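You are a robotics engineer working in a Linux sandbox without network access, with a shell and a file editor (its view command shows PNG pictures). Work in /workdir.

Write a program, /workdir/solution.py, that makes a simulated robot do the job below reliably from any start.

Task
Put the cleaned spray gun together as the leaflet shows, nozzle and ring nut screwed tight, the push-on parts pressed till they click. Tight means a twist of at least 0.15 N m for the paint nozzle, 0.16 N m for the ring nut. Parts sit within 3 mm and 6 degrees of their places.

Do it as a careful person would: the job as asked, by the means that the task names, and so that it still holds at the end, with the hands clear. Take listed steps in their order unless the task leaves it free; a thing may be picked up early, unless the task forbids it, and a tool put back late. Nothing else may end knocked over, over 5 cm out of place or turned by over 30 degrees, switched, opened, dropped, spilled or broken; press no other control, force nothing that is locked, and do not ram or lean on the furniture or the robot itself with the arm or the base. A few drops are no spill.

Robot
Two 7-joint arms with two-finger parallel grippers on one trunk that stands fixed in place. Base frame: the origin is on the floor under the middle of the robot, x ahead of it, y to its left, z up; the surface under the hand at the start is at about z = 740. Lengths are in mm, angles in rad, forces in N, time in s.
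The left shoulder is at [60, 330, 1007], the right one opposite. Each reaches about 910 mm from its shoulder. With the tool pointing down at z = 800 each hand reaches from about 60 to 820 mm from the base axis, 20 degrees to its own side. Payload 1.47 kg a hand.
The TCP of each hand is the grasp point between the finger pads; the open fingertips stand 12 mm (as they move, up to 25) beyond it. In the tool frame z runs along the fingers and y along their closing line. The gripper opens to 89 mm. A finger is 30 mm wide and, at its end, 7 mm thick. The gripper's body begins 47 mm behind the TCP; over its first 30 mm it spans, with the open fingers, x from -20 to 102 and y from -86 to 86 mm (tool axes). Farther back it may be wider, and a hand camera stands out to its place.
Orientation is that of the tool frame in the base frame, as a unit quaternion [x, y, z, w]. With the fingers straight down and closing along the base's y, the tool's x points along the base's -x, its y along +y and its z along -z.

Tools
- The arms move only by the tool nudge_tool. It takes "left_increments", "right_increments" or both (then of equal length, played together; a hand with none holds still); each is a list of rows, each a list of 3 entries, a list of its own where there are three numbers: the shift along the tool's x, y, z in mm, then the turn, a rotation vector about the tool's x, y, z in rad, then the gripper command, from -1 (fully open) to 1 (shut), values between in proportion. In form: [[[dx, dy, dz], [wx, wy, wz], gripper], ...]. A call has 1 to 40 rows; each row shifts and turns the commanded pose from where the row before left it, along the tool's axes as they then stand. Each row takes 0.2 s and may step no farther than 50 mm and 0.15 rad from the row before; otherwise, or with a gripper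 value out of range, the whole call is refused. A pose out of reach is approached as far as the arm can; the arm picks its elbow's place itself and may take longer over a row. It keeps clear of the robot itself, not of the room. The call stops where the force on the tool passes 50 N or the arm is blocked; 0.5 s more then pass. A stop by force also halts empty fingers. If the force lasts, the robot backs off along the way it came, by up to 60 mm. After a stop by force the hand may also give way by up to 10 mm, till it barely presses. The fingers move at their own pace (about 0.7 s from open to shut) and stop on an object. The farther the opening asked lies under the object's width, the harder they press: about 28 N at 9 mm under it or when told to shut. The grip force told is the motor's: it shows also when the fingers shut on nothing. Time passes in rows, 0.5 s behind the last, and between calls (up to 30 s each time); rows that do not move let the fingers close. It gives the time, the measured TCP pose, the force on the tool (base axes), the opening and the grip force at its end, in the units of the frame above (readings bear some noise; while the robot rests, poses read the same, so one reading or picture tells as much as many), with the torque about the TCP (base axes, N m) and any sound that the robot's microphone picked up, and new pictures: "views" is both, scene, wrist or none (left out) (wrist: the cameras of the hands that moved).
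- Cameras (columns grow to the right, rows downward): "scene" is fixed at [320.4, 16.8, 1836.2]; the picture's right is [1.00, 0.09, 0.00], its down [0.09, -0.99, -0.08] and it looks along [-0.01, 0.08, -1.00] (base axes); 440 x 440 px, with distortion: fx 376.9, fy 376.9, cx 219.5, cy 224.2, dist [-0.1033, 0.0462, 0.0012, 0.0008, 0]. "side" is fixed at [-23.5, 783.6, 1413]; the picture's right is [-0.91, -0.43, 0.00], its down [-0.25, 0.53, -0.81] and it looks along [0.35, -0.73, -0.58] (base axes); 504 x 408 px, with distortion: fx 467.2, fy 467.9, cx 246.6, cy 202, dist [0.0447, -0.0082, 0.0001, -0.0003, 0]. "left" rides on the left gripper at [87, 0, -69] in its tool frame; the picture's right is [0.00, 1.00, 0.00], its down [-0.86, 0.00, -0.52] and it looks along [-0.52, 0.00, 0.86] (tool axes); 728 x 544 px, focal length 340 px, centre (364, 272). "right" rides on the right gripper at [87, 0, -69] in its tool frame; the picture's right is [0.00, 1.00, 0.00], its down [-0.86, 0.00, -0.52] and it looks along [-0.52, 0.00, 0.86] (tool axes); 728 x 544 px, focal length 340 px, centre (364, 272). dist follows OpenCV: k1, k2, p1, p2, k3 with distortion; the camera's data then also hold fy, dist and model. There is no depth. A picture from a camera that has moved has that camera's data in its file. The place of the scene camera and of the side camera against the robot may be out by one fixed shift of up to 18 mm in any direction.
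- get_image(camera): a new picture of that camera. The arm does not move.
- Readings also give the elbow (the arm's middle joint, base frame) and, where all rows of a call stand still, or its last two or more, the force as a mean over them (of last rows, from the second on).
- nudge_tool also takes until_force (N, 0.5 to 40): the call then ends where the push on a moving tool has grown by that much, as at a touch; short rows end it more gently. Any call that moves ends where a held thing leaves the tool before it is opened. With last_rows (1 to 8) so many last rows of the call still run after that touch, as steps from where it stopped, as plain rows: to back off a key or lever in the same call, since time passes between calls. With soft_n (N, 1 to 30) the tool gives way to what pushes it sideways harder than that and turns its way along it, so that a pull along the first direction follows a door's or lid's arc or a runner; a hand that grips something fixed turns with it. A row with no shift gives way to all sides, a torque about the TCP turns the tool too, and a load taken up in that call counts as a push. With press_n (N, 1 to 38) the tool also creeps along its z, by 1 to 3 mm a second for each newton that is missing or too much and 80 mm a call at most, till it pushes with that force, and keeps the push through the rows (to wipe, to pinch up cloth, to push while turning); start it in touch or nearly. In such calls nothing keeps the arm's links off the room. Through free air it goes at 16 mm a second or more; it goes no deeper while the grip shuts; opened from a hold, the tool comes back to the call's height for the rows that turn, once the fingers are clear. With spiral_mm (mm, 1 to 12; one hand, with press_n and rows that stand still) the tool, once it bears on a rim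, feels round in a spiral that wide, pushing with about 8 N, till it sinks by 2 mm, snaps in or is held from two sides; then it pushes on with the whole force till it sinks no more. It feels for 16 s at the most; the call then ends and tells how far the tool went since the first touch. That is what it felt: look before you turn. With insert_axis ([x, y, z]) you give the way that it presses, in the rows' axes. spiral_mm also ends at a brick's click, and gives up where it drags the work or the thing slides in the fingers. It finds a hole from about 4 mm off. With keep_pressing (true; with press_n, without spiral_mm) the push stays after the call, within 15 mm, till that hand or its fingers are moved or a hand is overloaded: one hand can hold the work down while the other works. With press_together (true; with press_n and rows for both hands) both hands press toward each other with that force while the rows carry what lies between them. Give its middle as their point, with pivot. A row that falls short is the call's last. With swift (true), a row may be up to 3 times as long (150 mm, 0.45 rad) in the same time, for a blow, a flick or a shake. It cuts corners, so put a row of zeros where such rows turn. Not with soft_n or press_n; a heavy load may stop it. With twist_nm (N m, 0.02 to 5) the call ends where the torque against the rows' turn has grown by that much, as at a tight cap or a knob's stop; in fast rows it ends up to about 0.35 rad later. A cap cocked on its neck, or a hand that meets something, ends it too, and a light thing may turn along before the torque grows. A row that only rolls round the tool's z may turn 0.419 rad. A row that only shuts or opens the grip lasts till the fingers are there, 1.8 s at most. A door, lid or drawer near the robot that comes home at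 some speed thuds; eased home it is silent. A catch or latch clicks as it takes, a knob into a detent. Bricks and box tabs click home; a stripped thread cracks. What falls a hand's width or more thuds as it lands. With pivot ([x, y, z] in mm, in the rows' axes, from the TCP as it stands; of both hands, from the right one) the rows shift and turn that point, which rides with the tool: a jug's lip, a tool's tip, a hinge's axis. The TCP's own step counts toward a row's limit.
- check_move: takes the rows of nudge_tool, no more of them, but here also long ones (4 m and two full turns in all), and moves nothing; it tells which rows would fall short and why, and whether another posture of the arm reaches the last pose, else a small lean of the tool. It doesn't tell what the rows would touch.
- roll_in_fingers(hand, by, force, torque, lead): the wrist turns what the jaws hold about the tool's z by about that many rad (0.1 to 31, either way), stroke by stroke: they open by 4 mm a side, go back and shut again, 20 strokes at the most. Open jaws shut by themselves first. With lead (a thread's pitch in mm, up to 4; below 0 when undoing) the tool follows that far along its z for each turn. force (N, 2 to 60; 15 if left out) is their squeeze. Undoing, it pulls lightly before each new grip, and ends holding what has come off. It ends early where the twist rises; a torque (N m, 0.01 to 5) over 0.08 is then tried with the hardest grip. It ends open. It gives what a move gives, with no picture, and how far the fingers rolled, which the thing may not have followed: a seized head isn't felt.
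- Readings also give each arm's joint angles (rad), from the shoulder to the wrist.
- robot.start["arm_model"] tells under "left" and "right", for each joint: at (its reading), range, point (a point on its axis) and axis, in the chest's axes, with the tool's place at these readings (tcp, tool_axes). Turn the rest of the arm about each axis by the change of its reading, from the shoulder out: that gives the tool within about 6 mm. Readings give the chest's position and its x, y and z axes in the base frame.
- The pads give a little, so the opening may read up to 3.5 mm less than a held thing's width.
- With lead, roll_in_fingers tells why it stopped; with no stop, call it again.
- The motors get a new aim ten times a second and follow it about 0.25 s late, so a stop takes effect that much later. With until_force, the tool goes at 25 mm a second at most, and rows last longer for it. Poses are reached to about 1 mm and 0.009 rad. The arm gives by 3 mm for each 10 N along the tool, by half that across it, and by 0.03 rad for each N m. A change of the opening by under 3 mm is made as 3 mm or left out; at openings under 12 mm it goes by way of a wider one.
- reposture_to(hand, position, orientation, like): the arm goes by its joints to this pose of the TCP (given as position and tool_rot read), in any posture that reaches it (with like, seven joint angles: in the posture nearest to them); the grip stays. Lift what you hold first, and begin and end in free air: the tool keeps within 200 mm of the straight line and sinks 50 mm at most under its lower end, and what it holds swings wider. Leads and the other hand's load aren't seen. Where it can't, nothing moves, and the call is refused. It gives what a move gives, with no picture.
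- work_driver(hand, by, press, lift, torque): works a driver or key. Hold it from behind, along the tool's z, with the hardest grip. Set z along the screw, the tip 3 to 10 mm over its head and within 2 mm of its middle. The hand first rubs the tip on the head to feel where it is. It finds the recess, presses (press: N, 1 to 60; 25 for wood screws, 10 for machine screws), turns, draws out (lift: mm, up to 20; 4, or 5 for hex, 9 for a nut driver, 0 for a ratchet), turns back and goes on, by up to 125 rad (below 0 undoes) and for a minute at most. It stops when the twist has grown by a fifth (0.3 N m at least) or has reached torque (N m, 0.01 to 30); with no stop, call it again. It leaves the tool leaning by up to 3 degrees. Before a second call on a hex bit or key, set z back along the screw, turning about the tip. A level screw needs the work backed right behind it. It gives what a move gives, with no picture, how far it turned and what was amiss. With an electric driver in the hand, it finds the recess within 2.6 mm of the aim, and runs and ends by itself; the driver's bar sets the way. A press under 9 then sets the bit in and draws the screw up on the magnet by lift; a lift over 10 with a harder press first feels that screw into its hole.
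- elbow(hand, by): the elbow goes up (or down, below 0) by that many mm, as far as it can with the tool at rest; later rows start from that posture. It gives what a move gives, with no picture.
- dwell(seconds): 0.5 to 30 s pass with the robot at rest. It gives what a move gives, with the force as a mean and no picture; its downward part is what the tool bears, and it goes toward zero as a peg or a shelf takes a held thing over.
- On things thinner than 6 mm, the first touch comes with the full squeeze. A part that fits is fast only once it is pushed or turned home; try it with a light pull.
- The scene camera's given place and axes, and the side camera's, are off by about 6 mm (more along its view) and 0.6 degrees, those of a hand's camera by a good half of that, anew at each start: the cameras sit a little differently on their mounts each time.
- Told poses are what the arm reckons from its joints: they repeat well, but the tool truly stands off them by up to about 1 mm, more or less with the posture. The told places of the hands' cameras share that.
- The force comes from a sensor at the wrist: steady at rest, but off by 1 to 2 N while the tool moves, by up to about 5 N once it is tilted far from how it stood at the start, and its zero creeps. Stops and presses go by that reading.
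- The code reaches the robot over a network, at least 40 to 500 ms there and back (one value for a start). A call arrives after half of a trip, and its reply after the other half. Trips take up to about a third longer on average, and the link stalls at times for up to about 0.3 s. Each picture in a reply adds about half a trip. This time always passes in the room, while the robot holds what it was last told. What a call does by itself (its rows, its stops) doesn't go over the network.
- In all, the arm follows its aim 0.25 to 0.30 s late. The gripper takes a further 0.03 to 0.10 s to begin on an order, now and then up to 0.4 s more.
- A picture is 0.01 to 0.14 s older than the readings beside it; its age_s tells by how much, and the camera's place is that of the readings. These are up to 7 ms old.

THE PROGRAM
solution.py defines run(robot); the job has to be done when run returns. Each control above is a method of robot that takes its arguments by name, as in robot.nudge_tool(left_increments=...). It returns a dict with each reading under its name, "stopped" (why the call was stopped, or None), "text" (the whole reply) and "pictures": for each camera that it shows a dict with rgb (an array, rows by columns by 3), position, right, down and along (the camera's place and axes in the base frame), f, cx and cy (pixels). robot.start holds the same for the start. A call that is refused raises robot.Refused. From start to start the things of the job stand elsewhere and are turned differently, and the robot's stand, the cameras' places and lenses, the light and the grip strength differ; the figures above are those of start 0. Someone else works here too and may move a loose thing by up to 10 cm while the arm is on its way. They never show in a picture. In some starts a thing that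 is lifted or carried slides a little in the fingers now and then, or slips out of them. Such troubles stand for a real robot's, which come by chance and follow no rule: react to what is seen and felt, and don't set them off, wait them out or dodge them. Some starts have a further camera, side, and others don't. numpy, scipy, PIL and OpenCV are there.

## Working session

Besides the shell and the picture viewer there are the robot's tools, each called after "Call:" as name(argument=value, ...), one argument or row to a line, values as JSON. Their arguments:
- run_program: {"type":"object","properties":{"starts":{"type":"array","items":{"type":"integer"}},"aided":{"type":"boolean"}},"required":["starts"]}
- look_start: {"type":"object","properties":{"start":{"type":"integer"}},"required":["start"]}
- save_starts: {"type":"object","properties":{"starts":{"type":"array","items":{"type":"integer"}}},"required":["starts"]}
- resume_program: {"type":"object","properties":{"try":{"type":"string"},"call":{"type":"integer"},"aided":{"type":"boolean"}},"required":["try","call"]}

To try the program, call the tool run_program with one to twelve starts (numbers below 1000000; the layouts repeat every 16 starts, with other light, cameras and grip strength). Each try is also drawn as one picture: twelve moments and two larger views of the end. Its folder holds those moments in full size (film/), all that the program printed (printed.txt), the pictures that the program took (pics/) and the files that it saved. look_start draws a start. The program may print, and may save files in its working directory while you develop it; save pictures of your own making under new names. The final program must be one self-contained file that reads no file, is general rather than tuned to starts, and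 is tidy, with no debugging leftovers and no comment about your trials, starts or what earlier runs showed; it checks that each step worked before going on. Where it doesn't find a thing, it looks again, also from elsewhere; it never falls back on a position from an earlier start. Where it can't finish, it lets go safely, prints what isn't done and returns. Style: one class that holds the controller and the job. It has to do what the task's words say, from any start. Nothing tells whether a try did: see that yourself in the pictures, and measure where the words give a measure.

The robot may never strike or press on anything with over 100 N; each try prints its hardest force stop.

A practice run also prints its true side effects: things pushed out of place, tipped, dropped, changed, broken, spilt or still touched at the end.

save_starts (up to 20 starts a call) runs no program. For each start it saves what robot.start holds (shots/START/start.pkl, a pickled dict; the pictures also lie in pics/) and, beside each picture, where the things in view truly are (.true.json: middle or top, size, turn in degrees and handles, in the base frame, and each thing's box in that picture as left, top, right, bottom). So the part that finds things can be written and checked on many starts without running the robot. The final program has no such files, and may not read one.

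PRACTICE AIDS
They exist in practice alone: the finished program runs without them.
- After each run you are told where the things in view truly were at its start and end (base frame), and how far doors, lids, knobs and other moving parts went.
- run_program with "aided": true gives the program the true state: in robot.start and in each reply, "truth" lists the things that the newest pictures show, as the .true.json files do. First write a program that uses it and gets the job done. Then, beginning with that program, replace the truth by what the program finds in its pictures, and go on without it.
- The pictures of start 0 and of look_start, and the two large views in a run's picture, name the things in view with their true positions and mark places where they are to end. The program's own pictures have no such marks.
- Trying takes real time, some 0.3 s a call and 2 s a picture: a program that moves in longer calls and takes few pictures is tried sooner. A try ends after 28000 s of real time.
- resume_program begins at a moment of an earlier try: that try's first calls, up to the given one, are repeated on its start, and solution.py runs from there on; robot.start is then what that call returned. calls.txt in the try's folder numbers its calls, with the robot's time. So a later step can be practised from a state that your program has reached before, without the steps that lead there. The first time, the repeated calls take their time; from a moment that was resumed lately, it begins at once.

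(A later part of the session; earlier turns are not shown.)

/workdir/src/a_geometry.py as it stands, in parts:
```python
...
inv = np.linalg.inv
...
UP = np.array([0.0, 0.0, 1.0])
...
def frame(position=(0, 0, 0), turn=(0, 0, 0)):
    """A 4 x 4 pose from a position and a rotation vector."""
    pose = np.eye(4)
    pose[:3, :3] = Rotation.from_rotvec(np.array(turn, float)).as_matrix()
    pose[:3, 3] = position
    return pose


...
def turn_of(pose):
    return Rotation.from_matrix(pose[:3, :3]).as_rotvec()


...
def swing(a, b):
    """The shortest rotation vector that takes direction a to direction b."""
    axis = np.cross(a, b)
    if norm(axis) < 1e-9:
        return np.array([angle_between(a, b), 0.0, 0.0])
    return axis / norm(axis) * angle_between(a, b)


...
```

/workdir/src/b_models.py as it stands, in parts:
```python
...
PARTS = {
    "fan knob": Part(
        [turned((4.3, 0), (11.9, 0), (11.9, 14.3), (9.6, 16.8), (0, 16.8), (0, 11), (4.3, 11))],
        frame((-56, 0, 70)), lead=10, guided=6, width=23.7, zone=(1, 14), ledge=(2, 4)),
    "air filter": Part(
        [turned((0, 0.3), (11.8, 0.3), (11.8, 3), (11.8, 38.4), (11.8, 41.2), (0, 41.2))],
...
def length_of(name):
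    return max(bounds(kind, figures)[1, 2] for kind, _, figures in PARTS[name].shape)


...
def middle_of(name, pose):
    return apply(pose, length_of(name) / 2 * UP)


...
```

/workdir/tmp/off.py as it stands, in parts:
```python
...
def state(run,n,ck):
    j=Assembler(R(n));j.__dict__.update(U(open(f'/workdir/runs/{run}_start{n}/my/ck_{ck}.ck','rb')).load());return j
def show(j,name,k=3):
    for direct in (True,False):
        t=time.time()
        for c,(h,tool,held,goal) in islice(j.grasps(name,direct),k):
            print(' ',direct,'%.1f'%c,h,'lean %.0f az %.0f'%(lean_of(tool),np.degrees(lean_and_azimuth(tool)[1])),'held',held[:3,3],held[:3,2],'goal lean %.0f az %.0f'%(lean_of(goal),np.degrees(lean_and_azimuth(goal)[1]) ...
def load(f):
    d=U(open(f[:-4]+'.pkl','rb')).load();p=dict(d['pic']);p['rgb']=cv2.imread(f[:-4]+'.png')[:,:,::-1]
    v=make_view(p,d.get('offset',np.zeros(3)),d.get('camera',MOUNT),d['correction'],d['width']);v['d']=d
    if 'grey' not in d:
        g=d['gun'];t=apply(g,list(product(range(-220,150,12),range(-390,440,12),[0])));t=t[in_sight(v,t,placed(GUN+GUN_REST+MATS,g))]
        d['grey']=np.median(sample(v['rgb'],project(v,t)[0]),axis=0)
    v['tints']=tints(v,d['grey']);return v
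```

```bash
cd /workdir; cat src/i_handling.py
```

```text
    # ------------------------------------------------------------ taking and holding

    def approach(self, hand, name, tool, width):
        """Come up to a grasp, looking at the part on the way; gives the grasp as the part really lies."""
        pose = planned = self.loose[name]
        views = [self.overlook(hand, middle_of(name, pose))]
        self.watch(views[0], pose[:3, 3])
        self.grip(hand, width)
        for back in (HOVER, 25):
            self.go(hand, self.route(hand, backed(tool, back)) if back == HOVER else [backed(tool, back)])
            views.append(self.look(hand))
            self.watch(views[-1], pose[:3, 3])
            starts = pose, sweep(PARTS[name].shape, pose, views, 7.5, self.cover(name))[0]
            self.loose[name] = max((self.locate(name, start, views) for start in starts), key=lambda item: item[1])[0]
            tool, pose = onto(pose, self.loose[name]) @ tool, self.loose[name]
            if norm(pose[:3, 3] - planned[:3, 3]) > 5 or angle_between(pose[:3, 2], planned[:3, 2]) > 0.15:
                raise Setback("it doesn't lie as planned")
        return tool

    def pick(self, name):
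        """Take a loose part, and lay it down another way if it can't be put on as it lies."""
        part = PARTS[name]
        hand, tool, held, direct = self.plan_pick(name)
        self.loose[name] = tool @ held
        lift = self.lift(name, tool, self.loose[name], packed(self.obstacles(name) + self.floor()))[1]
        if self.over_its_seat(name, self.loose[name]):
            self.take_over(hand)
            self.grip(hand, part.width + 10)
            self.go(hand, self.route(hand, backed(tool, HOVER)) + [backed(tool, 20)])
        else:
            tool = self.approach(hand, name, tool, part.width + 10)
        if not self.move(hand, [tool], 4, until_force=3):
            self.miss(name, self.loose[name])
            raise Setback("the fingers met something")
        self.close_on(hand, name)
        if not self.move(hand, [shifted(self.aim[hand], by) for by in lift], 3 if name == SEAL else 12):
            raise Setback("it can't be lifted")
        self.held_in(self.look(hand))
        if not direct:
            self.lay_down(hand)

    def close_on(self, hand, name):
        """Grip a part and see how it sits, while the floor still vouches for its height."""
        part = PARTS[name]
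        for width in (part.width - 4.5,) if name == SEAL else (part.width - 3, 0):
            self.grip(hand, width)
        view = self.look(hand)
        expected = inv(view["tool"]) @ self.loose[name]
        middle, axis = apply(expected, np.mean(part.zone) * UP) * (1, 0, 1), expected[:3, 2]
        expected = frame(middle, swing(axis, axis * ((0, 1, 0) if name == GASKET else (1, name == SEAL, 1)))) @ frame(
            turn=turn_of(expected)) @ frame(-np.mean(part.zone) * UP)
        cover = self.cover(name)
        pose = fit(part.shape, view["tool"] @ expected, [view], (1, 0.5, 0.05, 0.005, 0.005, 0.02), cover,
                   axes=view["tool"][:3, :3])
        pose = inv(view["tool"]) @ pose
        self.hold, self.balks = Hold(name, pose, *self.in_fingers(name, pose, view, cover)), 0
        del self.loose[name]
        self.check_grip()

    def check_grip(self):
        """Give the held part up if it has left the fingers."""
        if self.width(self.hand) < 2.5 or self.reading[self.hand + "_grasp_force"] < 2:
            hold, self.hold = self.hold, None
            self.miss(hold.name, self.tool(self.hand) @ hold.pose)
            raise Setback("it isn't in the fingers")

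    def in_fingers(self, name, guess, view, cover=()):
        """A held part's pose in the tool frame as one view gives it, and the view's support for that."""
        shape, axes = PARTS[name].shape, view["tool"][:3, :3]
        leeway = 2, 0.5, 2, 0.1 if name == SEAL else 0.01, 0.15, 0.1 if name == CAP else 0.02
        starts = view["tool"] @ guess, slide(shape, view["tool"] @ guess, view, 10, axes[:, 0], cover)[0]
        fits = [fit(shape, start, [view], leeway, cover, (5, 4, 3, 2, 1.5, 1.5), axes, starts[0]) for start in starts]
        return max(((inv(view["tool"]) @ pose, support(shape, pose, [view], cover)[0]) for pose in fits),
                   key=lambda item: item[1])

    def held_in(self, view):
        """Where the held part is; follows it if the view shows that it has slid in the fingers."""
        self.check_grip()
        hold = self.hold
        name, part, cover = hold.name, PARTS[hold.name], self.cover(hold.name)
        stayed = support(part.shape, view["tool"] @ hold.seen, [view], cover)[0]
        seen, score = self.in_fingers(name, hold.seen, view, cover)
        if score < min(0.3, 0.7 * hold.score):
            grip = apply(hold.seen, np.mean(part.zone) * UP)
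            guesses = [frame(grip + (x, 0, z), (0, turn, 0)) @ frame(-grip) @ hold.seen
                       for x in (-8, 0, 8) for z in (-8, 0, 8) for turn in radians(np.arange(-30, 31, 15))]
            slid = [slide(part.shape, view["tool"] @ guess, view, 14, view["tool"][:3, 0], cover) for guess in guesses]
            fits = [self.in_fingers(name, inv(view["tool"]) @ pose, view, cover)
                    for pose, _ in sorted(slid, key=lambda item: -item[1])[:4]]
            best = max(fits, key=lambda item: item[1])
            seen, score = best if best[1] > max(score + 0.12, 0.38) else (seen, score)
        print('   track stayed %.2f score %.2f' % (stayed, score))
        if score > stayed + 0.06:
            self.hold = Hold(name, seen @ inv(hold.seen) @ hold.pose, seen, hold.score)
        return view["tool"] @ self.hold.pose

    def let_go(self, hand):
        """Open the fingers and draw back."""
        name, pose = self.hold.name, self.tool(hand) @ self.hold.pose
        self.grip(hand, max(PARTS[name].width, self.width(hand)) + (7 if name == GASKET else 9))
        self.hold, self.strayed[name] = None, pose
        self.move(hand, [backed(self.aim[hand], RETREAT)], 15)

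    def lay_down(self, hand):
        """Set the held part down on a free spot."""
        name = self.hold.name
        spot = self.free_spot(name)
        ways = (tool for _, tool in islice(self.layings(hand, name, self.hold.pose, spot), 12)
                if self.reachable(hand, self.route(hand, tool)))
        as_it_is = frame(turn=turn_of(self.aim[hand]))
        lowest = min(apply(as_it_is @ self.hold.pose, skin(name))[:, 2].min(), -30)
        tool = next(ways, shifted(as_it_is, spot - lowest * UP))
        self.travel(hand, shifted(tool, 25 * UP))
        pose = self.held_in(self.look(hand))
        gap = min(apply(pose, skin(name))[:, 2].min() - spot[2], 60)
        self.move(hand, [shifted(self.aim[hand], -(gap + 15) * UP)], 1.5, until_force=3)
        self.let_go(hand)
        self.laid_down = True

    # ------------------------------------------------------------ putting on

    def seat_in(self, view, name, load):
        """The seat of a part as a view shows the gun; the stem's is wherever the spring has come to stand."""
        shape, cover = list(GUN), placed(GUN_REST, self.gun) + load
        for other, pose in self.fitted.items():
            if other == TUBE:
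                shape += placed(PARTS[other].shape, PARTS[other].seat)
            else:
                cover += placed(PARTS[other].shape, pose)
        gun = fit(shape, self.gun, [view], (1, 1, 0.2, 0.002, 0.002, 0.002), cover, (4, 3, 2, 1.5))
        seat = gun @ PARTS[name].seat
        if name == "valve stem":
            top = apply(self.fitted["valve spring"], length_of("valve spring") * UP)
            seat = shifted(seat, (top - self.gun[:3, 3]) * (1, 1, 0))
        return seat

    def bring(self, hand):
        """Carry the held part to its seat's axis."""
        name, part = self.hold.name, PARTS[self.hold.name]
        axis = (self.gun @ part.seat)[:3, 2]
        for _, tool in islice(self.seatings(hand, name, self.hold.pose), 12):
            goal = shifted(tool, (part.lead + 16 - part.short) * axis)
            if self.reachable(hand, self.route(hand, goal) + [tool, backed(tool, RETREAT + 15)]):
                return self.travel(hand, goal)
        self.lay_down(hand)
        raise Setback("it can't be put on as it is held")

    def line_up(self, hand):
        """Set the held part square to its seat and just clear of the gun; gives the seat."""
        name, part, planned = self.hold.name, PARTS[self.hold.name], self.hold.pose
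        for _ in range(5):
            view = self.look(hand)
            pose = self.held_in(view)
            if angle_between(planned[:3, 2], self.hold.pose[:3, 2]) > 0.2 and name != SEAL:
                raise Setback("it has turned in the fingers")
            seat = self.seat_in(view, name, placed(part.shape, pose))
            goal = seat @ frame((0, 0, part.lead + 4))
            if name == GASKET:    # it is hung on a little high, so that the finger clears the flange
                goal = shifted(goal, max(PINCH[2, 3] + 0.5 - self.hold.pose[2, 3], 0.5) * -view["tool"][:3, 2])
            correction = onto(pose, goal)
            if name == CAP:
                yaw = wrap(turn_of(inv(goal) @ correction @ pose)[2], np.pi)
                correction = goal @ frame(turn=-yaw * UP) @ inv(goal) @ correction
            self.go(hand, [correction @ self.aim[hand]])
            if norm(goal[:3, 3] - pose[:3, 3]) < 1.0:
                break
        return seat

    def height(self, hand, seat):
        """How far the held part is over its seat."""
        return (inv(seat) @ self.tool(hand) @ self.hold.pose)[2, 3]

    def insert(self, hand, seat):
        """Lead the held part in till it bears, feeling for the way where it lands on a rim; tells whether it is in."""
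        name, part, axis = self.hold.name, PARTS[self.hold.name], seat[:3, 2]
        goal = shifted(self.aim[hand], (part.short - 2 - self.height(hand, seat)) * axis)
        self.move(hand, [goal], 1.0, until_force=3 if name == SEAL else 7)
        self.held_in(self.look(hand))
        if self.height(hand, seat) > part.guided:
            self.call("nudge_tool", **{hand + "_increments": self.rows(hand, [np.eye(4)] * 3)}, press_n=10,
                      spiral_mm=4, insert_axis=(-axis @ self.aim[hand][:3, :3]).tolist())
            pose = self.held_in(self.look(hand))
            if name == TUBE:
                self.move(hand, [onto(pose, frame(pose[:3, 3], turn_of(seat))) @ self.aim[hand]], 2)
        print('   inserted to %.1f of' % self.height(hand, seat), part.guided, self.force(hand))
        return self.height(hand, seat) <= part.guided

    def push(self, hand, way, force):
        """Push along a direction, step by step, till a click or the force is reached, and ease off."""
        start, at, unloaded = self.aim[hand], self.tool(hand)[:3, 3], self.force(hand)
        gone = 0.0
        for _ in range(25):
            if self.clicked or (unloaded - self.force(hand)) @ way > force or gone > 9 or not self.shift(hand, 1.3 * way):
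                break
            gone = (self.tool(hand)[:3, 3] - at) @ way
        print('   pushed %.1f' % gone, self.force(hand), self.clicked)
        self.move(hand, [shifted(start, (gone - 0.5) * way)], 5)

    def put_on(self, hand):
        """Put the held part on the gun and see that it sits there; after three balks it is gripped afresh."""
        name = self.hold.name
        if self.balks >= 3:
            return self.lay_down(hand)
        self.balks += 1
        if name != SEAL:
            self.bring(hand)
        seat = self.line_up(hand)
        went_on = self.insert(hand, seat)
        if went_on and name in (TUBE, STRAINER):
            self.push(hand, -seat[:3, 2], 26)
            went_on = self.clicked or self.balks > 1
        if not went_on and not self.clicked:
            self.move(hand, [shifted(self.aim[hand], (PARTS[name].lead + 12 - self.height(hand, seat)) * seat[:3, 2])], 5)
            raise Setback("it doesn't go on")
        self.let_go(hand)
        self.check_seat(hand, name, leeway_of(name))

    def on_seat(self, name, views):
        """The pose on or askew over its seat in which the views show a part best, their support, and the seat."""
        part, cover, coloured = PARTS[name], self.cover(name), TINTS[name] is not GREY and name not in DARK_BAND
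        seat = self.seat_in(views[0], name, placed(part.shape, self.gun @ part.seat))
        play = 1.5 if name in SLACK else 0.4
        starts = [seat @ frame(height * UP) for height in np.arange(0, max(part.guided, leeway_of(name)) + 6, 3.0)]
        starts += [horns_found(seat, views)] if name == CAP else []
        poses = [fit(part.shape, start, views, (play, play, 3, 0.04, 0.04, 0.1), cover, axes=seat[:3, :3])
                 for start in starts]
        for pose in askew(name, seat, views) if coloured and len(views) > 1 else []:
            for _ in range(2):
                pose = fit(part.shape, pose, views, (1.5, 1.5, 2, 0.1, 0.1, 0.1), cover)
            poses.append(pose)
        scores = [support(part.shape, pose, views, cover)[0] - 0.003 * (inv(seat) @ pose)[2, 3]
                  - 0.7 * coloured * max(0.6 - colour_share(name, pose, views, cover), 0) for pose in poses]
        return poses[np.argmax(scores)], max(scores), seat

    def check_seat(self, hand, name, leeway):
        """See that a part is on its seat, or no more than the leeway over it; in doubt, look from two more sides."""
        views = [self.look(hand)]
        while True:
            pose, score, seat = self.on_seat(name, views)
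            miss = inv(seat) @ pose
            height, tilt = middle_of(name, miss)[2] - length_of(name) / 2, np.degrees(angle_between(miss[:3, 2], UP))
            print('  seat', name, 'score %.2f height %.1f tilt %.1f' % (score, height, tilt), miss[:2, 3], 'yaw', np.degrees(turn_of(miss)[2]).round(1))
            sits = is_seated(name, miss, leeway)
            if len(views) > 1 or sits and score > 0.42 and name != SEAL:
                break
            views += self.views_round(hand, middle_of(name, seat))
        self.fitted.pop(name, None)
        self.strayed.pop(name, None)
        if score > 0.3 and sits:
            self.fitted[name] = pose
            return
        (self.loose if score > 0.36 else self.strayed)[name] = pose
        raise Setback("it doesn't sit in its place")

    def views_round(self, hand, point):
        """Two slanting views of a point on the gun, from either side."""
        views = []
        for azimuth in self.bearing(hand, pointing_down(point, 0)) + radians([-65, 65]):
            tool = pointing_down(point, azimuth) @ frame((0, 0, -70))
            self.travel(hand, raised(tool, self.gun[2, 3] + 215))
            self.grip(hand, OPEN)
            views.append(self.look(hand))
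        return views

    # ------------------------------------------------------------ the seal
    # A grip squashes it flat unless something stands in its hole, and then it keeps its shape.

    def pick_seal(self):
        """Take the seal on from where it is: from its peg to the bench, from there to the stem, then to its seat."""
        pose = self.loose[SEAL]
        if self.over_its_seat(SEAL, pose):
            return self.pick(SEAL)
        middle = middle_of(SEAL, pose)
        floor = middle - distances(packed(self.floor()), middle[None], 30)[0] * UP
        cost, hand, tool = self.from_above(HANDS, SEAL, floor, 41)
        if cost < 50 and abs(pose[2, 2]) > 0.98 and middle[2] - floor[2] > 1 and not self.in_holder(SEAL, pose):
            self.thread_seal(hand, tool)
        else:
            self.free_seal(pose)

    def free_seal(self, pose):
        """Move the seal to a level place near by, in a grip too light to squash it."""
        middle, axis = middle_of(SEAL, pose), pose[:3, 2] * np.sign(pose[2, 2])
        slope = axis if axis[2] < 0.98 else self.gun[:3, 0]
        _, hand, tool = self.from_above(HANDS, SEAL, middle - 3.5 * UP, 39, np.arctan2(slope[1], slope[0]) + (0, np.pi))
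        self.approach(hand, SEAL, tool, 39)
        tool = shifted(tool, middle_of(SEAL, self.loose[SEAL]) - middle)
        solids, floor = packed(self.obstacles(SEAL) + placed(HOLDERS + SCREWS, self.gun)), packed(self.floor())
        options = []
        for step in np.vstack([42 * circle(18), 65 * circle(18)]):
            around = (middle + step) * (1, 1, 0) + 22 * circle(18) + (self.gun[2, 3] + 40) * UP
            heights = 40 - distances(floor, around, 45)
            goal = shifted(tool, step + (self.gun[2, 3] + heights.max() + 5 - middle[2]) * UP)
            room = clearance(solids, [goal, shifted(tool, step / 2 + 12 * UP)], 41)
            options.append((min(crowding(room), 50) + 5 * np.ptp(heights) + norm(step) / 15, len(options), goal))
        goal = min(options)[2]
        self.move(hand, [tool], 4, until_force=3)
        asked = 31.0
        for _ in range(8):
            self.grip(hand, asked)
            force = self.reading[hand + "_grasp_force"]
            if 0.25 < force < 1.5:
                break
            asked += 0.25 if force > 1 else -0.3
            self.grip(hand, 37)
        lifted = shifted(self.aim[hand], 6 * UP)
        if self.move(hand, [lifted], 2):
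            self.move(hand, [raised(goal, lifted[2, 3]), goal], 12)
        self.strayed[SEAL] = shifted(self.loose.pop(SEAL), self.tool(hand)[:3, 3] - tool[:3, 3])
        self.grip(hand, 39)
        self.move(hand, [backed(self.aim[hand], RETREAT)], 15)

    def thread_seal(self, hand, tool):
        """Take the seal off the bench in a firm grip, and let it go round the tip of the stem."""
        middle = middle_of(SEAL, self.loose[SEAL])
        self.approach(hand, SEAL, tool, 41)
        tool = shifted(tool, middle_of(SEAL, self.loose[SEAL]) - middle)
        self.move(hand, [shifted(tool, 4 * UP)], 4, until_force=3)
        self.move(hand, [shifted(self.aim[hand], -7 * UP)], 0.6, until_force=2)
        self.look(hand)
        print('   touched', self.aim[hand][2, 3] - tool[2, 3], self.force(hand))
        self.move(hand, [shifted(self.aim[hand], (fingertip(SQUASHED) - fingertip(41) + 0.2) * UP)])
        self.grip(hand, SQUASHED - 2.5)
        held = frame((0, 0, fingertip(SQUASHED)), (np.pi, 0, 0))
        self.hold, self.balks = Hold(SEAL, held, held, 0.0), 0
        del self.loose[SEAL]
        self.move(hand, [shifted(self.aim[hand], 10 * UP)], 2)
        self.check_grip()
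        tip = apply(self.fitted["valve stem"], length_of("valve stem") * UP)
        tool = self.from_above([hand], SEAL, tip - 2.5 * UP, SQUASHED)[2]
        self.travel(hand, shifted(tool, 15 * UP))
        self.check_grip()
        self.move(hand, [tool], 3)
        self.let_go(hand)

    # ------------------------------------------------------------ making fast

    def over_seat(self, hand, name, height, width):
        """A tool pose whose fingers end at a height on the part's axis; beside a level axis they hang down."""
        seat = self.gun @ PARTS[name].seat
        point, axis = apply(seat, height * UP), seat[:3, 2]
        if axis[2] < 0.5:
            return pointing_down(point + 15 * axis + (fingertip(width) - 7) * UP, np.arctan2(axis[1], axis[0]))
        return self.from_above([hand], name, point, width)[2]

    def press(self, hand, name, force):
        """Press a part home with the fingers."""
        axis, width = (self.gun @ PARTS[name].seat)[:3, 2], PUSH_ON[name]
        tool = self.over_seat(hand, name, length_of(name) + leeway_of(name) + 3, width)
        self.grip(hand, width)
        self.travel(hand, tool)
        self.look(hand)
        self.move(hand, [tool, shifted(tool, -(leeway_of(name) + 5) * axis)], 1.0, until_force=2.5)
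        self.push(hand, -axis, force)
        self.move(hand, [shifted(self.aim[hand], 6 * axis)], 5)
        self.move(hand, [backed(self.aim[hand], RETREAT)], 15)
        self.grip(hand, max(width, PARTS[name].width + 9))

    def screw(self, hand, name):
        """Turn a threaded part down till it is tight."""
        part, pitch = PARTS[name], PITCH[name]
        height = (inv(self.gun @ part.seat) @ self.fitted[name])[2, 3]
        tool = self.over_seat(hand, name, height + max(part.ledge[0], 1.5), part.width + 14)
        tool = shifted(tool, (fingertip(part.width) - fingertip(part.width + 14)) * UP)
        self.grip(hand, part.width + 14)
        self.travel(hand, backed(tool, RETREAT))
        seat = self.seat_in(self.look(hand), name, [])
        self.go(hand, [shifted(tool, seat[:3, 3] - (self.gun @ part.seat)[:3, 3])])
        tight = False
        for _ in range(3):
            reply = self.call("roll_in_fingers", hand=hand, by=14, force=15, torque=TIGHT, lead=pitch)
            tight = "rose to the torque" in str(reply["stopped"])
            if reply["stopped"]:
                break
        self.look(hand)
        self.opening[hand] = part.width + 14
        self.move(hand, [backed(self.aim[hand], RETREAT)], 15)
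        if not tight:
            raise Setback("it doesn't get tight")

    def make_fast(self, hand, name):
        """Click or screw a part home, as its kind asks; one that won't click is taken off again."""
        if name == SEAL:
            self.press(hand, name, 6)
        elif name in PUSH_ON:
            for _ in range(2):
                if not self.clicked:
                    self.press(hand, name, 32)
            if not self.clicked:
                self.check_seat(hand, name, leeway_of(name))
                self.loose[name] = self.fitted.pop(name)
                raise Setback("it doesn't click")
        elif name in PITCH:
            self.screw(hand, name)
        else:
            return
        self.check_seat(hand, name, 2.0)
```

```bash
cd /workdir; ./g 047 51 'fan knob' 170 | grep -v candidate | head -60; echo; ./g 047 51 'filter cover' 170 | head -70
```

```text
===== fan knob t=142 real=151
  plan fan knob right direct True lean 15 az -0 held [-1.06  0.   30.67] [-0.26 -0.   -0.97] 1.6s
  CMP located fan knob err [-1.53  1.06  1.46] tilt est 0.0 true 0.0
  CMP gripped w=23.4 s0=0.38 fan knob err [-1.96  1.18  0.58] tilt est 0.3 true 0.0
   >> nudge_tool heard: thud
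  DROPPED at [ 47.31  22.17 183.81]
TRUTH fan knob [159.89  22.62  10.99] foot/top [-2. 26.] tilt 90 yaw 7.0
SETBACK fan knob (drop)
  SEARCH ['fan knob']
SETBACK fan knob there is no way to take it
  SEARCH ['fan knob']
SETBACK fan knob there is no way to take it
  SEARCH ['fan knob']
SETBACK fan knob there is no way to take it
  SEARCH ['fan knob']
SETBACK fan knob there is no way to take it
  SEARCH ['fan knob']
SETBACK fan knob there is no way to take it
  SEARCH ['fan knob']
SETBACK fan knob there is no way to take it
  SEARCH ['fan knob']
SETBACK fan knob there is no way to take it
  SEARCH ['fan knob']
  plan fan knob right direct False lean 26 az 0 held [ 7.24  0.   17.48] [-0.97 -0.    0.26] 1.8s
   watch fan knob 0.07
  SEARCH ['fan knob']
SETBACK fan knob something has been moved
  plan fan knob right direct False lean 29 az 1 held [ 7.24  0.   17.48] [-0.97 -0.    0.26] 2.2s
   watch fan knob 0.07
  SEARCH ['fan knob']
SETBACK fan knob something has been moved
SETBACK fan knob there is no way to take it
  SEARCH ['fan knob']
SETBACK fan knob there is no way to take it
  SEARCH ['fan knob']
  plan fan knob right direct False lean 29 az 0 held [ 7.24  0.   17.48] [-0.97 -0.    0.26] 4.5s
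SETBACK fan knob it doesn't lie as planned
FAILED fan knob: it doesn't lie as planned
TRUTH fan knob [159.89  22.62  10.99] foot/top [-2. 26.] tilt 90 yaw 7.0
move right False [ 551.06 -127.19 1070.  ] [-1.04  1.13 -8.56] [ 0.  -0.6  0.2]   [0.201, 0.944, 0.539, 0.37, -0.208, 2.314, 0.496]

===== filter cover t=697 real=460
  plan filter cover left direct True lean 0 az 0 held [ 0.    0.   27.07] [ 0. -0. -1.] 0.5s
  CMP located filter cover err [-1.07  2.01  1.39] tilt est 0.0 true 0.0
  CMP gripped w=38.1 s0=0.53 filter cover err [-1.21  1.28  0.4 ] tilt est 0.1 true 0.0
  DROPPED at [  0.78  60.48 137.52]
TRUTH filter cover [  5.89 166.62  20.99] foot/top [ 4. 39.] tilt 160 yaw 26.0
SETBACK filter cover (drop)
  TRUE seat miss [  6.03 106.62 -65.36] tilt 160 yaw 26.0
  seat filter cover score -0.26 height 5.9 tilt 2.4 [-0.1   0.54] yaw -0.0
  TRUE seat miss [  6.03 106.62 -65.36] tilt 160 yaw 26.0
  seat filter cover score -0.23 height 2.3 tilt 53.4 [-1.96  1.37] yaw 0.9
  SEARCH ['filter cover']
   candidate filter cover 0.00 [ 4.46 55.77 88.67] [ 0.59 -0.54  0.6 ]
   candidate filter cover 1.02 [  2.56 169.31  16.36] [-0. -0.  1.]
  plan filter cover left direct True lean 0 az -60 held [ 0.    0.   27.07] [ 0. -0. -1.] 1.0s
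   watch valve stem 0.05
  SEARCH ['valve stem']
   candidate valve stem 0.12 [ 13.49 145.57  31.5 ] [0. 0. 1.]
   candidate valve stem 0.70 [ 26.96 170.56  13.28] [ 0.51  0.85 -0.07]
   candidate valve stem 0.20 [41.  96.7 40.5] [ 0. -0.  1.]
   candidate valve stem 0.20 [ -32.64 -138.05   40.5 ] [ 0. -0.  1.]
   candidate valve stem 0.24 [ 23.2  -23.42  22.75] [ 0.02 -0.98 -0.19]
   candidate valve stem 0.13 [-176.3    83.28   25.5 ] [ 0. -0.  1.]
   candidate valve stem 0.07 [-80.19 320.52  13.74] [ 0.97  0.04 -0.25]
   candidate valve stem 0.09 [-45.55 225.23  31.5 ] [0. 0. 1.]
   candidate valve stem 0.14 [28.07 12.94 40.5 ] [-0. -0.  1.]
SETBACK filter cover something has been moved
  plan filter cover left direct True lean 0 az -15 held [ 0.    0.   27.07] [ 0. -0. -1.] 0.6s
   watch ring nut 0.12
  SEARCH ['ring nut']
   candidate ring nut 0.08 [-66.41 179.44  20.25] [ 0. -0.  1.]
   candidate ring nut 0.81 [-113.34  156.58   20.29] [ 0. -0.  1.]
   candidate ring nut 0.14 [-210.43  259.33   17.6 ] [-0.14  0.    0.99]
   candidate ring nut 0.15 [-35.29  20.02  29.25] [-0. -0.  1.]
   candidate ring nut 0.26 [-22.77 101.35  41.82] [ 0.   -1.   -0.02]
   candidate ring nut 0.48 [-244.78  142.86   20.26] [-0.98  0.02  0.21]
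   candidate ring nut 0.18 [-5.95 74.65 29.26] [0. 0. 1.]
SETBACK filter cover something has been moved
  plan filter cover left direct True lean 0 az -15 held [ 1.    0.   27.07] [ 0. -0. -1.] 0.5s
  CMP located filter cover err [-0.53  2.4  -4.61] tilt est 0.0 true 160.0
  CMP gripped w=39.9 s0=0.29 filter cover err [ 0.06  0.64 -4.6 ] tilt est 0.1 true 161.0
  SLID [-1.43  0.67 -2.43] 3.2 deg
   >> nudge_tool the left tool went since the first touch: [2.3, -3.6, -3.8]
  SLID [-2.73  0.34 -2.18] 1.8 deg
   inserted to 12.7 of 5.5 [2.2 3.2 6.8]
SETBACK filter cover it doesn't go on
  SLID [-0.25 -0.93 -1.16] 0.5 deg
   >> nudge_tool the left tool went since the first touch: [0.1, -0.1, -0.5]
  SLID [ 2.16  0.25 -2.01] 2.6 deg
   inserted to 15.4 of 5.5 [1.5 2.6 6.5]
SETBACK filter cover it doesn't go on
  SLID [ 1.44  0.52 -1.1 ] 1.2 deg
   >> nudge_tool the left tool went since the first touch: [-0.5, 0.4, 0.0]
   inserted to 16.1 of 5.5 [2.  1.2 7.9]
move left False [475.18  20.88 863.09] [-2.79  0.44 -5.68] [ 0.7  0.6 -0.6]   [0.143, 0.354, 0.548, 1.97, -0.253, 0.913, -0.223]
SETBACK filter cover it doesn't go on
  SEARCH ['filter cover']
   candidate filter cover 0.92 [-121.41  -75.75   10.36] [0. 0. 1.]
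  plan filter cover right direct True lean 0 az 75 held [ 0.    0.   27.07] [ 0. -0. -1.] 0.5s
  CMP located filter cover err [-1.57  0.09  1.44] tilt est 0.0 true 180.0
  CMP gripped w=37.1 s0=0.47 filter cover err [-2.11 -0.22  0.46] tilt est 0.3 true 180.0
   >> nudge_tool the right tool went since the first touch: [0.2, 0.0, 0.0]
   inserted to 16.1 of 5.5 [-0.4 -1.8  8.1]
SETBACK filter cover it doesn't go on
   >> nudge_tool the right tool went since the first touch: [0.0, -0.4, 0.0]
   inserted to 16.3 of 5.5 [ 0.1 -2.5  7.7]
SETBACK filter cover it doesn't go on
   >> nudge_tool the right tool went since the first touch: [0.1, -0.5, 0.0]
   inserted to 15.9 of 5.5 [-0.3 -2.8  7.5]
SETBACK filter cover it doesn't go on
```

```bash
cd /workdir; cat tmp/off.py tmp/common.py tmp/t46.py; ls runs | tail -20
```

```text
import sys,pickle,time,glob,os
exec(compile(''.join(open(f).read() for f in sorted(glob.glob('/workdir/src/[a-y]_*.py'))),'src','exec'))
np.set_printoptions(suppress=True,precision=2,linewidth=170)
class R:
    Refused=Exception
    def __init__(s,n): s.start=pickle.load(open(f'/workdir/shots/{n%16}/start.pkl','rb'))
class U(pickle.Unpickler):
    def find_class(s,m,n): return globals()[n] if n=='Hold' else super().find_class(m,n)
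def state(run,n,ck):
    j=Assembler(R(n));j.__dict__.update(U(open(f'/workdir/runs/{run}_start{n}/my/ck_{ck}.ck','rb')).load());return j
def show(j,name,k=3):
    for direct in (True,False):
        t=time.time()
        for c,(h,tool,held,goal) in islice(j.grasps(name,direct),k):
            print(' ',direct,'%.1f'%c,h,'lean %.0f az %.0f'%(lean_of(tool),np.degrees(lean_and_azimuth(tool)[1])),'held',held[:3,3],held[:3,2],'goal lean %.0f az %.0f'%(lean_of(goal),np.degrees(lean_and_azimuth(goal)[1])),'%.1fs'%(time.time()-t))
def load(f):
    d=U(open(f[:-4]+'.pkl','rb')).load();p=dict(d['pic']);p['rgb']=cv2.imread(f[:-4]+'.png')[:,:,::-1]
    v=make_view(p,d.get('offset',np.zeros(3)),d.get('camera',MOUNT),d['correction'],d['width']);v['d']=d
    if 'grey' not in d:
        g=d['gun'];t=apply(g,list(product(range(-220,150,12),range(-390,440,12),[0])));t=t[in_sight(v,t,placed(GUN+GUN_REST+MATS,g))]
        d['grey']=np.median(sample(v['rgb'],project(v,t)[0]),axis=0)
    v['tints']=tints(v,d['grey']);return v
import sys,pickle,time,glob,os
_src=''.join(open(f).read() for f in sorted(glob.glob('/workdir/src/[a-c]_*.py')))
exec(compile(_src,'src','exec'))
np.set_printoptions(suppress=True,precision=2,linewidth=170)
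MOUNT0=frame((86.75,0,-69.45))@frame(turn=(0,-0.5435,0))@frame(turn=(0,0,np.pi/2))
def overlay(view,shape,cover=(),size=330,pad=1.25,rot=False,label='',colour=(0,255,0),gain=1.0,centre=None,span=None):
    pts,px,n,w=outline(view,shape,cover,2.0)
    allp=project(view,surface(shape,8))[0]
    c=(allp.min(0)+allp.max(0))/2 if centre is None else centre;r=np.ptp(allp,axis=0).max()/2*pad if span is None else span
    s=size/(2*r)*(-1 if rot else 1)
    M=np.array([[s,0,size/2-s*c[0]],[0,s,size/2-s*c[1]]])
    im=cv2.warpAffine((255*(np.clip(view['rgb']/255,0,1))**(1/gain)).astype(np.uint8)[:,:,::-1],M,(size,size),flags=cv2.INTER_CUBIC)
    for p in px@M[:,:2].T+M[:,2]: cv2.circle(im,(int(round(p[0]*16)),int(round(p[1]*16))),12,colour,-1,cv2.LINE_AA,4)
    cv2.putText(im,label,(4,14),0,0.45,(0,255,255),1)
    return im
def tile(ims,cols,out):
    ims=list(ims)
    while len(ims)%cols: ims.append(np.zeros_like(ims[0]))
    cv2.imwrite(out,np.vstack([np.hstack(ims[i:i+cols]) for i in range(0,len(ims),cols)]))
def load(f,width=None):
    d=pickle.load(open(f[:-4]+'.pkl','rb'));p=dict(d['pic']);p['rgb']=cv2.imread(f[:-4]+'.png')[:,:,::-1]
    v=make_view(p,d.get('offset',np.zeros(3)),d.get('camera',MOUNT),d['correction'],d['width']);v['d']=d;v['file']=f;return v
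def full(n): return [k for k in PARTS if k.split()[1]==n][0]
def truth_pose(t):
    n=t['name'];h=t['size'][2];c=np.array(t['centre'],float);yaw=radians(t['yaw'])
    P=frame(c,(0,0,yaw))@frame(turn=(radians(t['tilt']),0,0)) if t['tilt']>45 else frame(c,(0,0,yaw))
    if n in('tube strainer','cup gasket'): P=P@frame(turn=(np.pi,0,0))
    return P@frame((0,0,-h/2))
def survey(d):
    vs=[load(f) for f in sorted(glob.glob(d+'/my/*survey.png'))];T={}
    for v in vs: T.update({t['name']:t for t in v['d']['truth']})
    return vs,T,vs[0]['d']['gun']
STARTS=sorted(glob.glob('/workdir/runs/02[12]_start*'))
def grey_of(v):
    g=v['d']['gun'];table=apply(g,list(product(range(-220,150,12),range(-390,440,12),[0])))
    table=table[in_sight(v,table,placed(GUN+GUN_REST+MATS,g))]
    return np.median(sample(v['rgb'],project(v,table)[0]),axis=0)
def cover_of(d,n): return placed(GUN+GUN_REST[1:]+HOLDERS,d['gun'])+sum([placed(PARTS[m].shape,p) for m,p in {**d['loose'],**d['fitted']}.items() if m!=n],[])
def loadt(f,grey=None):
    v=load(f);v['tints']=tints(v,v['d'].get('grey') if grey is None else grey);return v
exec(open('/workdir/tmp/common.py').read())
class Hold:
    pass
ims=[];name=full(sys.argv[1])
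for f in sys.argv[3:]:
    v=load(glob.glob(f'/workdir/runs/{sys.argv[2]}/my/{f}_*.png')[0]);d=v['d']
    p=v['tool']@d['held'][1] if d['held'] else d['loose'].get(name,d['gun']@PARTS[name].seat)
    t=[t for t in d['truth'] or [] if t['name']==name]
    if t: print(f,'true',np.array(t[0]['centre'])-d['gun'][:3,3],t[0]['tilt'],t[0]['yaw'],t[0]['foot_top_z'],'est',middle_of(name,p)-d['gun'][:3,3],p[:3,2])
    ims.append(overlay(v,placed(PARTS[name].shape,p),size=300,pad=2,label=f,gain=1.3))
tile(ims,4,'/workdir/tmp/o.png')
044_start33
044_start36
044_start37
044_start38
044_start39
045_start24
045_start41
045_start42
045_start43
045_start44
045_start45
046_start41
046_start42
046_start46
046_start47
046_start48
046_start49
047_start50
047_start51
047_start52
```

```bash
cd /workdir; for d in runs/03[0-9]_start* runs/04[0-6]_start*; do if [ -f $d/log.txt ]; then grep -B3 -A6 "left the tool" $d/log.txt | grep -e "left the tool" -e "^SETBACK" -e "CMP" | head -4 | cut -c1-220 | sed "s|^|$(basename $d) |"; fi; done | head -70
```

```text
033_start3    >> nudge_tool stopped in row 1 (left hand): the held thing left the tool; the commanded pose is now the measured one
033_start3 move left False [473.63 -40.66 927.11] [ 0.04 -0.04  1.97] [-0.6 -0.2 -0.3]  stopped in row 1 (left hand): the held thing left the tool; the commanded pose is now the measured one [0.503, 0.326, 0.258, 1.745, -0.094, 1.0
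036_start3    >> nudge_tool stopped in row 3 (left hand): the held thing left the tool; the commanded pose is now the measured one
036_start3 move left False [473.28 -40.88 929.44] [ 0.04 -0.26  0.7 ] [-0.7 -0.4  0. ] {'until_force': 3} stopped in row 3 (left hand): the held thing left the tool; the commanded pose is now the measured one [0.525, 0.325, 0.232, 
040_start3    >> nudge_tool stopped in row 1 (left hand): the held thing left the tool; the commanded pose is now the measured one
040_start3    >> nudge_tool stopped in row 1 (left hand): the held thing left the tool; the commanded pose is now the measured one
040_start3 SETBACK nozzle seal it doesn't sit in its place
040_start3    >> nudge_tool stopped in row 1 (left hand): the held thing left the tool; the commanded pose is now the measured one
041_start3    >> nudge_tool stopped in row 5 (left hand): the held thing left the tool; the commanded pose is now the measured one
041_start3 move left False [474.42 -40.49 930.83] [ 1.64 -0.24 -1.36] [-0.8 -0.5  0.1]  stopped in row 5 (left hand): the held thing left the tool; the commanded pose is now the measured one [0.6, 0.328, 0.143, 1.731, -0.052, 1.084
043_start32    >> nudge_tool stopped in row 5 (left hand): the held thing left the tool; the commanded pose is now the measured one
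043_start32 move left False [424.37  61.57 931.02] [ 0.64  0.17 -0.19] [0.  0.  0.2]  stopped in row 5 (left hand): the held thing left the tool; the commanded pose is now the measured one [2.412, -1.082, -1.342, 2.07, -1.035, 1.525
043_start34    >> nudge_tool stopped in row 5 (left hand): the held thing left the tool; the commanded pose is now the measured one
043_start34 move left False [340.05 438.9  781.61] [ 0.5   1.2  -0.13] [-0.7 -0.2 -0.3]  stopped in row 5 (left hand): the held thing left the tool; the commanded pose is now the measured one [-2.138, 1.442, 1.646, 2.712, -1.45, 1.4
043_start34 SETBACK nozzle seal it isn't in the fingers
043_start34    >> nudge_tool stopped in row 5 (left hand): the held thing left the tool; the commanded pose is now the measured one
043_start36   CMP held w=4.0 s0=0.48 cup gasket err [-1.44  1.72  0.94] tilt est 91.3 true 90.0
043_start36    >> nudge_tool stopped in row 7 (left hand): the held thing left the tool; the commanded pose is now the measured one
043_start36 move left False [525.24   7.64 890.76] [ 0.04  0.37 -0.53] [-0.2  0.4 -0.3]  stopped in row 7 (left hand): the held thing left the tool; the commanded pose is now the measured one [-0.162, 0.599, 0.944, 1.716, -0.536, 1.
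043_start36 SETBACK cup gasket the hand didn't get there
043_start37    >> nudge_tool stopped in row 5 (left hand): the held thing left the tool; the commanded pose is now the measured one
043_start37 move left False [424.51 -39.36 930.87] [ 0.32 -1.43 -1.44] [0.4 0.1 0. ]  stopped in row 5 (left hand): the held thing left the tool; the commanded pose is now the measured one [0.162, 0.26, 0.688, 1.894, -0.194, 1.054, 
044_start36    >> nudge_tool stopped in row 5 (left hand): the held thing left the tool; the commanded pose is now the measured one
044_start36 move left False [525.21 110.67 930.71] [-0.83 -0.67 -0.43] [0.1 0.4 0. ]  stopped in row 5 (left hand): the held thing left the tool; the commanded pose is now the measured one [0.318, 0.187, 0.131, 1.92, -0.023, 1.037, 
044_start37   CMP held w=23.6 s0=0.35 air filter err [-1.02  1.52 -0.62] tilt est 0.2 true 0.0
044_start37    >> nudge_tool stopped in row 3 (left hand): the held thing left the tool; the commanded pose is now the measured one
044_start37 move left False [423.55  20.75 895.28] [-86.92  -8.56 -11.41] [0.1 0.5 0.4]  stopped in row 3 (left hand): the held thing left the tool; the commanded pose is now the measured one [0.094, -0.059, 0.754, 2.346, 0.058, 0.8
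044_start37 SETBACK air filter the hand didn't get there
044_start39    >> nudge_tool stopped in row 5 (left hand): the held thing left the tool; the commanded pose is now the measured one
044_start39 move left False [476.93 108.06 930.83] [-0.12 -0.62 -0.58] [0.1 0.  0. ]  stopped in row 5 (left hand): the held thing left the tool; the commanded pose is now the measured one [0.532, 0.045, -0.045, 2.098, 0.002, 0.997,
045_start24    >> nudge_tool stopped in row 5 (left hand): the held thing left the tool; the commanded pose is now the measured one
045_start24 move left False [474.22 -39.99 930.68] [ 1.11  0.7  -0.35] [0.6 0.3 0.2]  stopped in row 5 (left hand): the held thing left the tool; the commanded pose is now the measured one [0.124, 0.401, 0.707, 1.73, -0.29, 1.119, 0
045_start43    >> nudge_tool stopped in row 5 (left hand): the held thing left the tool; the commanded pose is now the measured one
045_start43 move left False [475.22 111.89 930.11] [-1.35 -1.44 -1.69] [-0.2  0.2  0.2]  stopped in row 5 (left hand): the held thing left the tool; the commanded pose is now the measured one [0.45, 0.044, 0.044, 2.103, -0.005, 1.00
046_start41    >> nudge_tool stopped in row 5 (left hand): the held thing left the tool; the commanded pose is now the measured one
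046_start41 move left False [473.96  60.8  945.26] [-84.86 281.58 -23.51] [ 0.3 -0.1 -0.9]  stopped in row 5 (left hand): the held thing left the tool; the commanded pose is now the measured one [0.098, -0.429, -0.124, 2.59, -0.065,
046_start41 SETBACK nozzle seal the hand was stopped on its way
046_start41    >> nudge_tool stopped in row 5 (left hand): the held thing left the tool; the commanded pose is now the measured one
046_start42    >> nudge_tool stopped in row 5 (left hand): the held thing left the tool; the commanded pose is now the measured one
046_start42 move left False [424.01 110.28 931.02] [-0.05 -0.83 -0.57] [0.2 0.2 0.9]  stopped in row 5 (left hand): the held thing left the tool; the commanded pose is now the measured one [0.466, -0.101, 0.079, 2.264, 0.007, 0.976,
046_start47    >> nudge_tool stopped in row 5 (left hand): the held thing left the tool; the commanded pose is now the measured one
046_start47 move left False [526.78 112.83 931.75] [ 0.37 -0.44 -0.87] [0.5 0.1 0.3]  stopped in row 5 (left hand): the held thing left the tool; the commanded pose is now the measured one [0.113, 0.194, 0.346, 1.922, -0.073, 1.035,
046_start48    >> nudge_tool stopped in row 5 (left hand): the held thing left the tool; the commanded pose is now the measured one
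046_start48 move left False [424.44  60.25 930.39] [-0.21 -0.01  0.1 ] [0.3 0.3 0.3]  stopped in row 5 (left hand): the held thing left the tool; the commanded pose is now the measured one [0.017, -0.01, 0.616, 2.161, 0.016, 0.99, 0
```

```bash
cd /workdir; ./g 047 51 'fan knob' 170 | grep -e candidate -e SETB -e plan | head -50; ls runs/047_start51/my | grep knob | head -80 | tr '\n' ' '
```

```text
  plan fan knob right direct True lean 15 az -0 held [-1.06  0.   30.67] [-0.26 -0.   -0.97] 1.6s
SETBACK fan knob (drop)
   candidate fan knob 0.07 [ 29.66   8.82 161.01] [-0.18 -0.03  0.98]
   candidate fan knob 1.01 [159.21  25.04  12.07] [-0.14  0.99  0.02]
   candidate fan knob 0.25 [ 26.36 -81.91  26.91] [ 1.   -0.    0.01]
   candidate fan knob 0.43 [-33.53   6.96  26.9 ] [-1.   0.1 -0. ]
   candidate fan knob 0.28 [-31.32 -11.71  26.99] [-0.01 -1.   -0.03]
   candidate fan knob 0.30 [33.08 -8.4  27.46] [ 0.97 -0.22  0.08]
SETBACK fan knob there is no way to take it
   candidate fan knob 0.98 [159.39  24.95  11.96] [-0.13  0.99  0.01]
SETBACK fan knob there is no way to take it
   candidate fan knob 0.99 [159.09  25.01  12.01] [-0.12  0.99  0.01]
SETBACK fan knob there is no way to take it
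   candidate fan knob 0.98 [159.4   24.92  11.96] [-0.13  0.99  0.01]
   candidate fan knob 0.99 [159.41  24.92  11.95] [-0.13  0.99  0.01]
   candidate fan knob 0.47 [ 39.28 -73.92  27.59] [-0.98 -0.01  0.19]
   candidate fan knob 0.31 [-25.11  18.98  26.9 ] [-1.   -0.03  0.01]
SETBACK fan knob there is no way to take it
   candidate fan knob 0.99 [159.37  24.93  11.96] [-0.13  0.99  0.01]
   candidate fan knob 0.99 [159.37  24.92  11.97] [-0.13  0.99  0.01]
   candidate fan knob 0.47 [ 39.6  -88.77  27.6 ] [-0.98 -0.    0.2 ]
SETBACK fan knob there is no way to take it
   candidate fan knob 0.98 [159.29  24.83  11.95] [-0.13  0.99  0.  ]
   candidate fan knob 0.98 [159.29  24.82  11.92] [-0.13  0.99  0.  ]
   candidate fan knob 0.47 [ 39.29 -51.18  27.6 ] [-0.98  0.    0.19]
SETBACK fan knob there is no way to take it
   candidate fan knob 0.99 [159.38  25.    12.02] [-0.12  0.99  0.01]
   candidate fan knob 0.99 [159.37  25.    12.01] [-0.12  0.99  0.01]
   candidate fan knob 0.48 [ 39.34 -73.78  27.73] [-0.98  0.    0.2 ]
SETBACK fan knob there is no way to take it
   candidate fan knob 0.98 [159.28  25.05  12.12] [-0.12  0.99  0.03]
   candidate fan knob 0.98 [159.28  25.05  12.12] [-0.12  0.99  0.03]
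   candidate fan knob 0.46 [ 39.22 -87.75  27.77] [-0.98 -0.    0.19]
  plan fan knob right direct False lean 26 az 0 held [ 7.24  0.   17.48] [-0.97 -0.    0.26] 1.8s
   candidate fan knob 0.30 [ 32.86 -92.08  28.53] [-0.97  0.    0.25]
   candidate fan knob 1.00 [159.2   24.86  11.97] [-0.12  0.99 -0.01]
   candidate fan knob 0.28 [ 25.79 -88.1   26.95] [-1.   -0.02 -0.02]
   candidate fan knob 0.37 [-34.17 -21.25  26.97] [ 1.   -0.03 -0.03]
   candidate fan knob 0.28 [-33.23   7.61  27.36] [-0.97  0.23  0.11]
   candidate fan knob 0.49 [ 39.76 -78.46  28.46] [-0.97 -0.01  0.24]
   candidate fan knob 0.99 [159.6   25.26  11.98] [-0.14  0.99  0.01]
   candidate fan knob 0.43 [ 40.48 -77.99  27.25] [-0.99  0.12  0.09]
   candidate fan knob 0.37 [-38.63  10.88  27.28] [0.98 0.02 0.18]
   candidate fan knob 0.47 [-39.3   -9.74  27.6 ] [0.98 0.01 0.21]
   candidate fan knob 0.41 [40.52 18.73 27.22] [-0.99  0.06  0.09]
   candidate fan knob 0.46 [40.36 -0.62 27.13] [-1.    0.04  0.06]
SETBACK fan knob something has been moved
  plan fan knob right direct False lean 29 az 1 held [ 7.24  0.   17.48] [-0.97 -0.    0.26] 2.2s
   candidate fan knob 0.25 [ 28.96 -65.69  28.71] [-0.95  0.03  0.31]
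   candidate fan knob 0.98 [159.32  24.84  12.01] [-0.14  0.99  0.  ]
030_overlook_knob.pkl 030_overlook_knob.png 031_approach_knob.pkl 031_approach_knob.png 032_approach_knob.pkl 032_approach_knob.png 033_close_on_knob.pkl 033_close_on_knob.png 034_pick_knob.pkl 034_pick_knob.png 035_travel_knob.pkl 035_travel_knob.png 036_regroup_knob.pkl 036_regroup_knob.png 037_overlook_knob.pkl 037_overlook_knob.png 038_overlook_knob.pkl 038_overlook_knob.png 039_overlook_knob.pkl 039_overlook_knob.png 040_regroup_knob.pkl 040_regroup_knob.png 041_overlook_knob.pkl 041_overlook_knob.png 042_overlook_knob.pkl 042_overlook_knob.png 043_overlook_knob.pkl 043_overlook_knob.png 044_regroup_knob.pkl 044_regroup_knob.png 045_overlook_knob.pkl 045_overlook_knob.png 046_overlook_knob.pkl 046_overlook_knob.png 047_overlook_knob.pkl 047_overlook_knob.png 048_regroup_knob.pkl 048_regroup_knob.png 049_overlook_knob.pkl 049_overlook_knob.png 050_overlook_knob.pkl 050_overlook_knob.png 051_overlook_knob.pkl 051_overlook_knob.png 052_regroup_knob.pkl 052_regroup_knob.png 053_overlook_knob.pkl 053_overlook_knob.png 054_overlook_knob.pkl 054_overlook_knob.png 055_overlook_knob.pkl 055_overlook_knob.png 056_regroup_knob.pkl 056_regroup_knob.png 057_overlook_knob.pkl 057_overlook_knob.png 058_overlook_knob.pkl 058_overlook_knob.png 059_overlook_knob.pkl 059_overlook_knob.png 060_regroup_knob.pkl 060_regroup_knob.png 061_overlook_knob.pkl 061_overlook_knob.png 062_overlook_knob.pkl 062_overlook_knob.png 063_overlook_knob.pkl 063_overlook_knob.png 064_regroup_knob.pkl 064_regroup_knob.png 065_overlook_knob.pkl 065_overlook_knob.png 066_overlook_knob.pkl 066_overlook_knob.png 067_overlook_knob.pkl 067_overlook_knob.png 068_overlook_knob.pkl 068_overlook_knob.png 069_overlook_knob.pkl 069_overlook_knob.png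 
```

```bash
cd /workdir/tmp; cat > t54.py <<'E'
exec(open('off.py').read())
run,n,ck,f,name=sys.argv[1:6]
j=state(run,int(n),ck); name=[k for k in PARTS if k.split()[1]==name][0]
v=load(glob.glob(f'/workdir/runs/{run}_start{n}/my/{f}_*.png')[0]); d=v['d']
j.loose=dict(d['loose']); j.fitted=dict(d['fitted'])
print('leaflet',(inv(j.gun)@j.leaflet[1][1])[:3,3],np.degrees(turn_of(inv(j.gun)@j.leaflet[1][1])))
if len(sys.argv)>6: 
    x=list(map(float,sys.argv[6:])); j.loose[name]=frame(j.gun[:3,3]+x[:3],swing(UP,np.array(x[3:])))@frame(-length_of(name)/2*UP)
print(middle_of(name,j.loose[name])-j.gun[:3,3],j.loose[name][:3,2])
show(j,name,3)
E
python3 t54.py 047 51 knob 040 knob 159.3 25 12 -0.13 0.99 0; cp ../runs/047_start51/my/037_overlook_knob.png o.png
```

```text
leaflet [176.81  -8.4    3.45] [-0.14 -0.02  5.64]
[159.3  25.   12. ] [-0.13  0.99 -0.  ]
```

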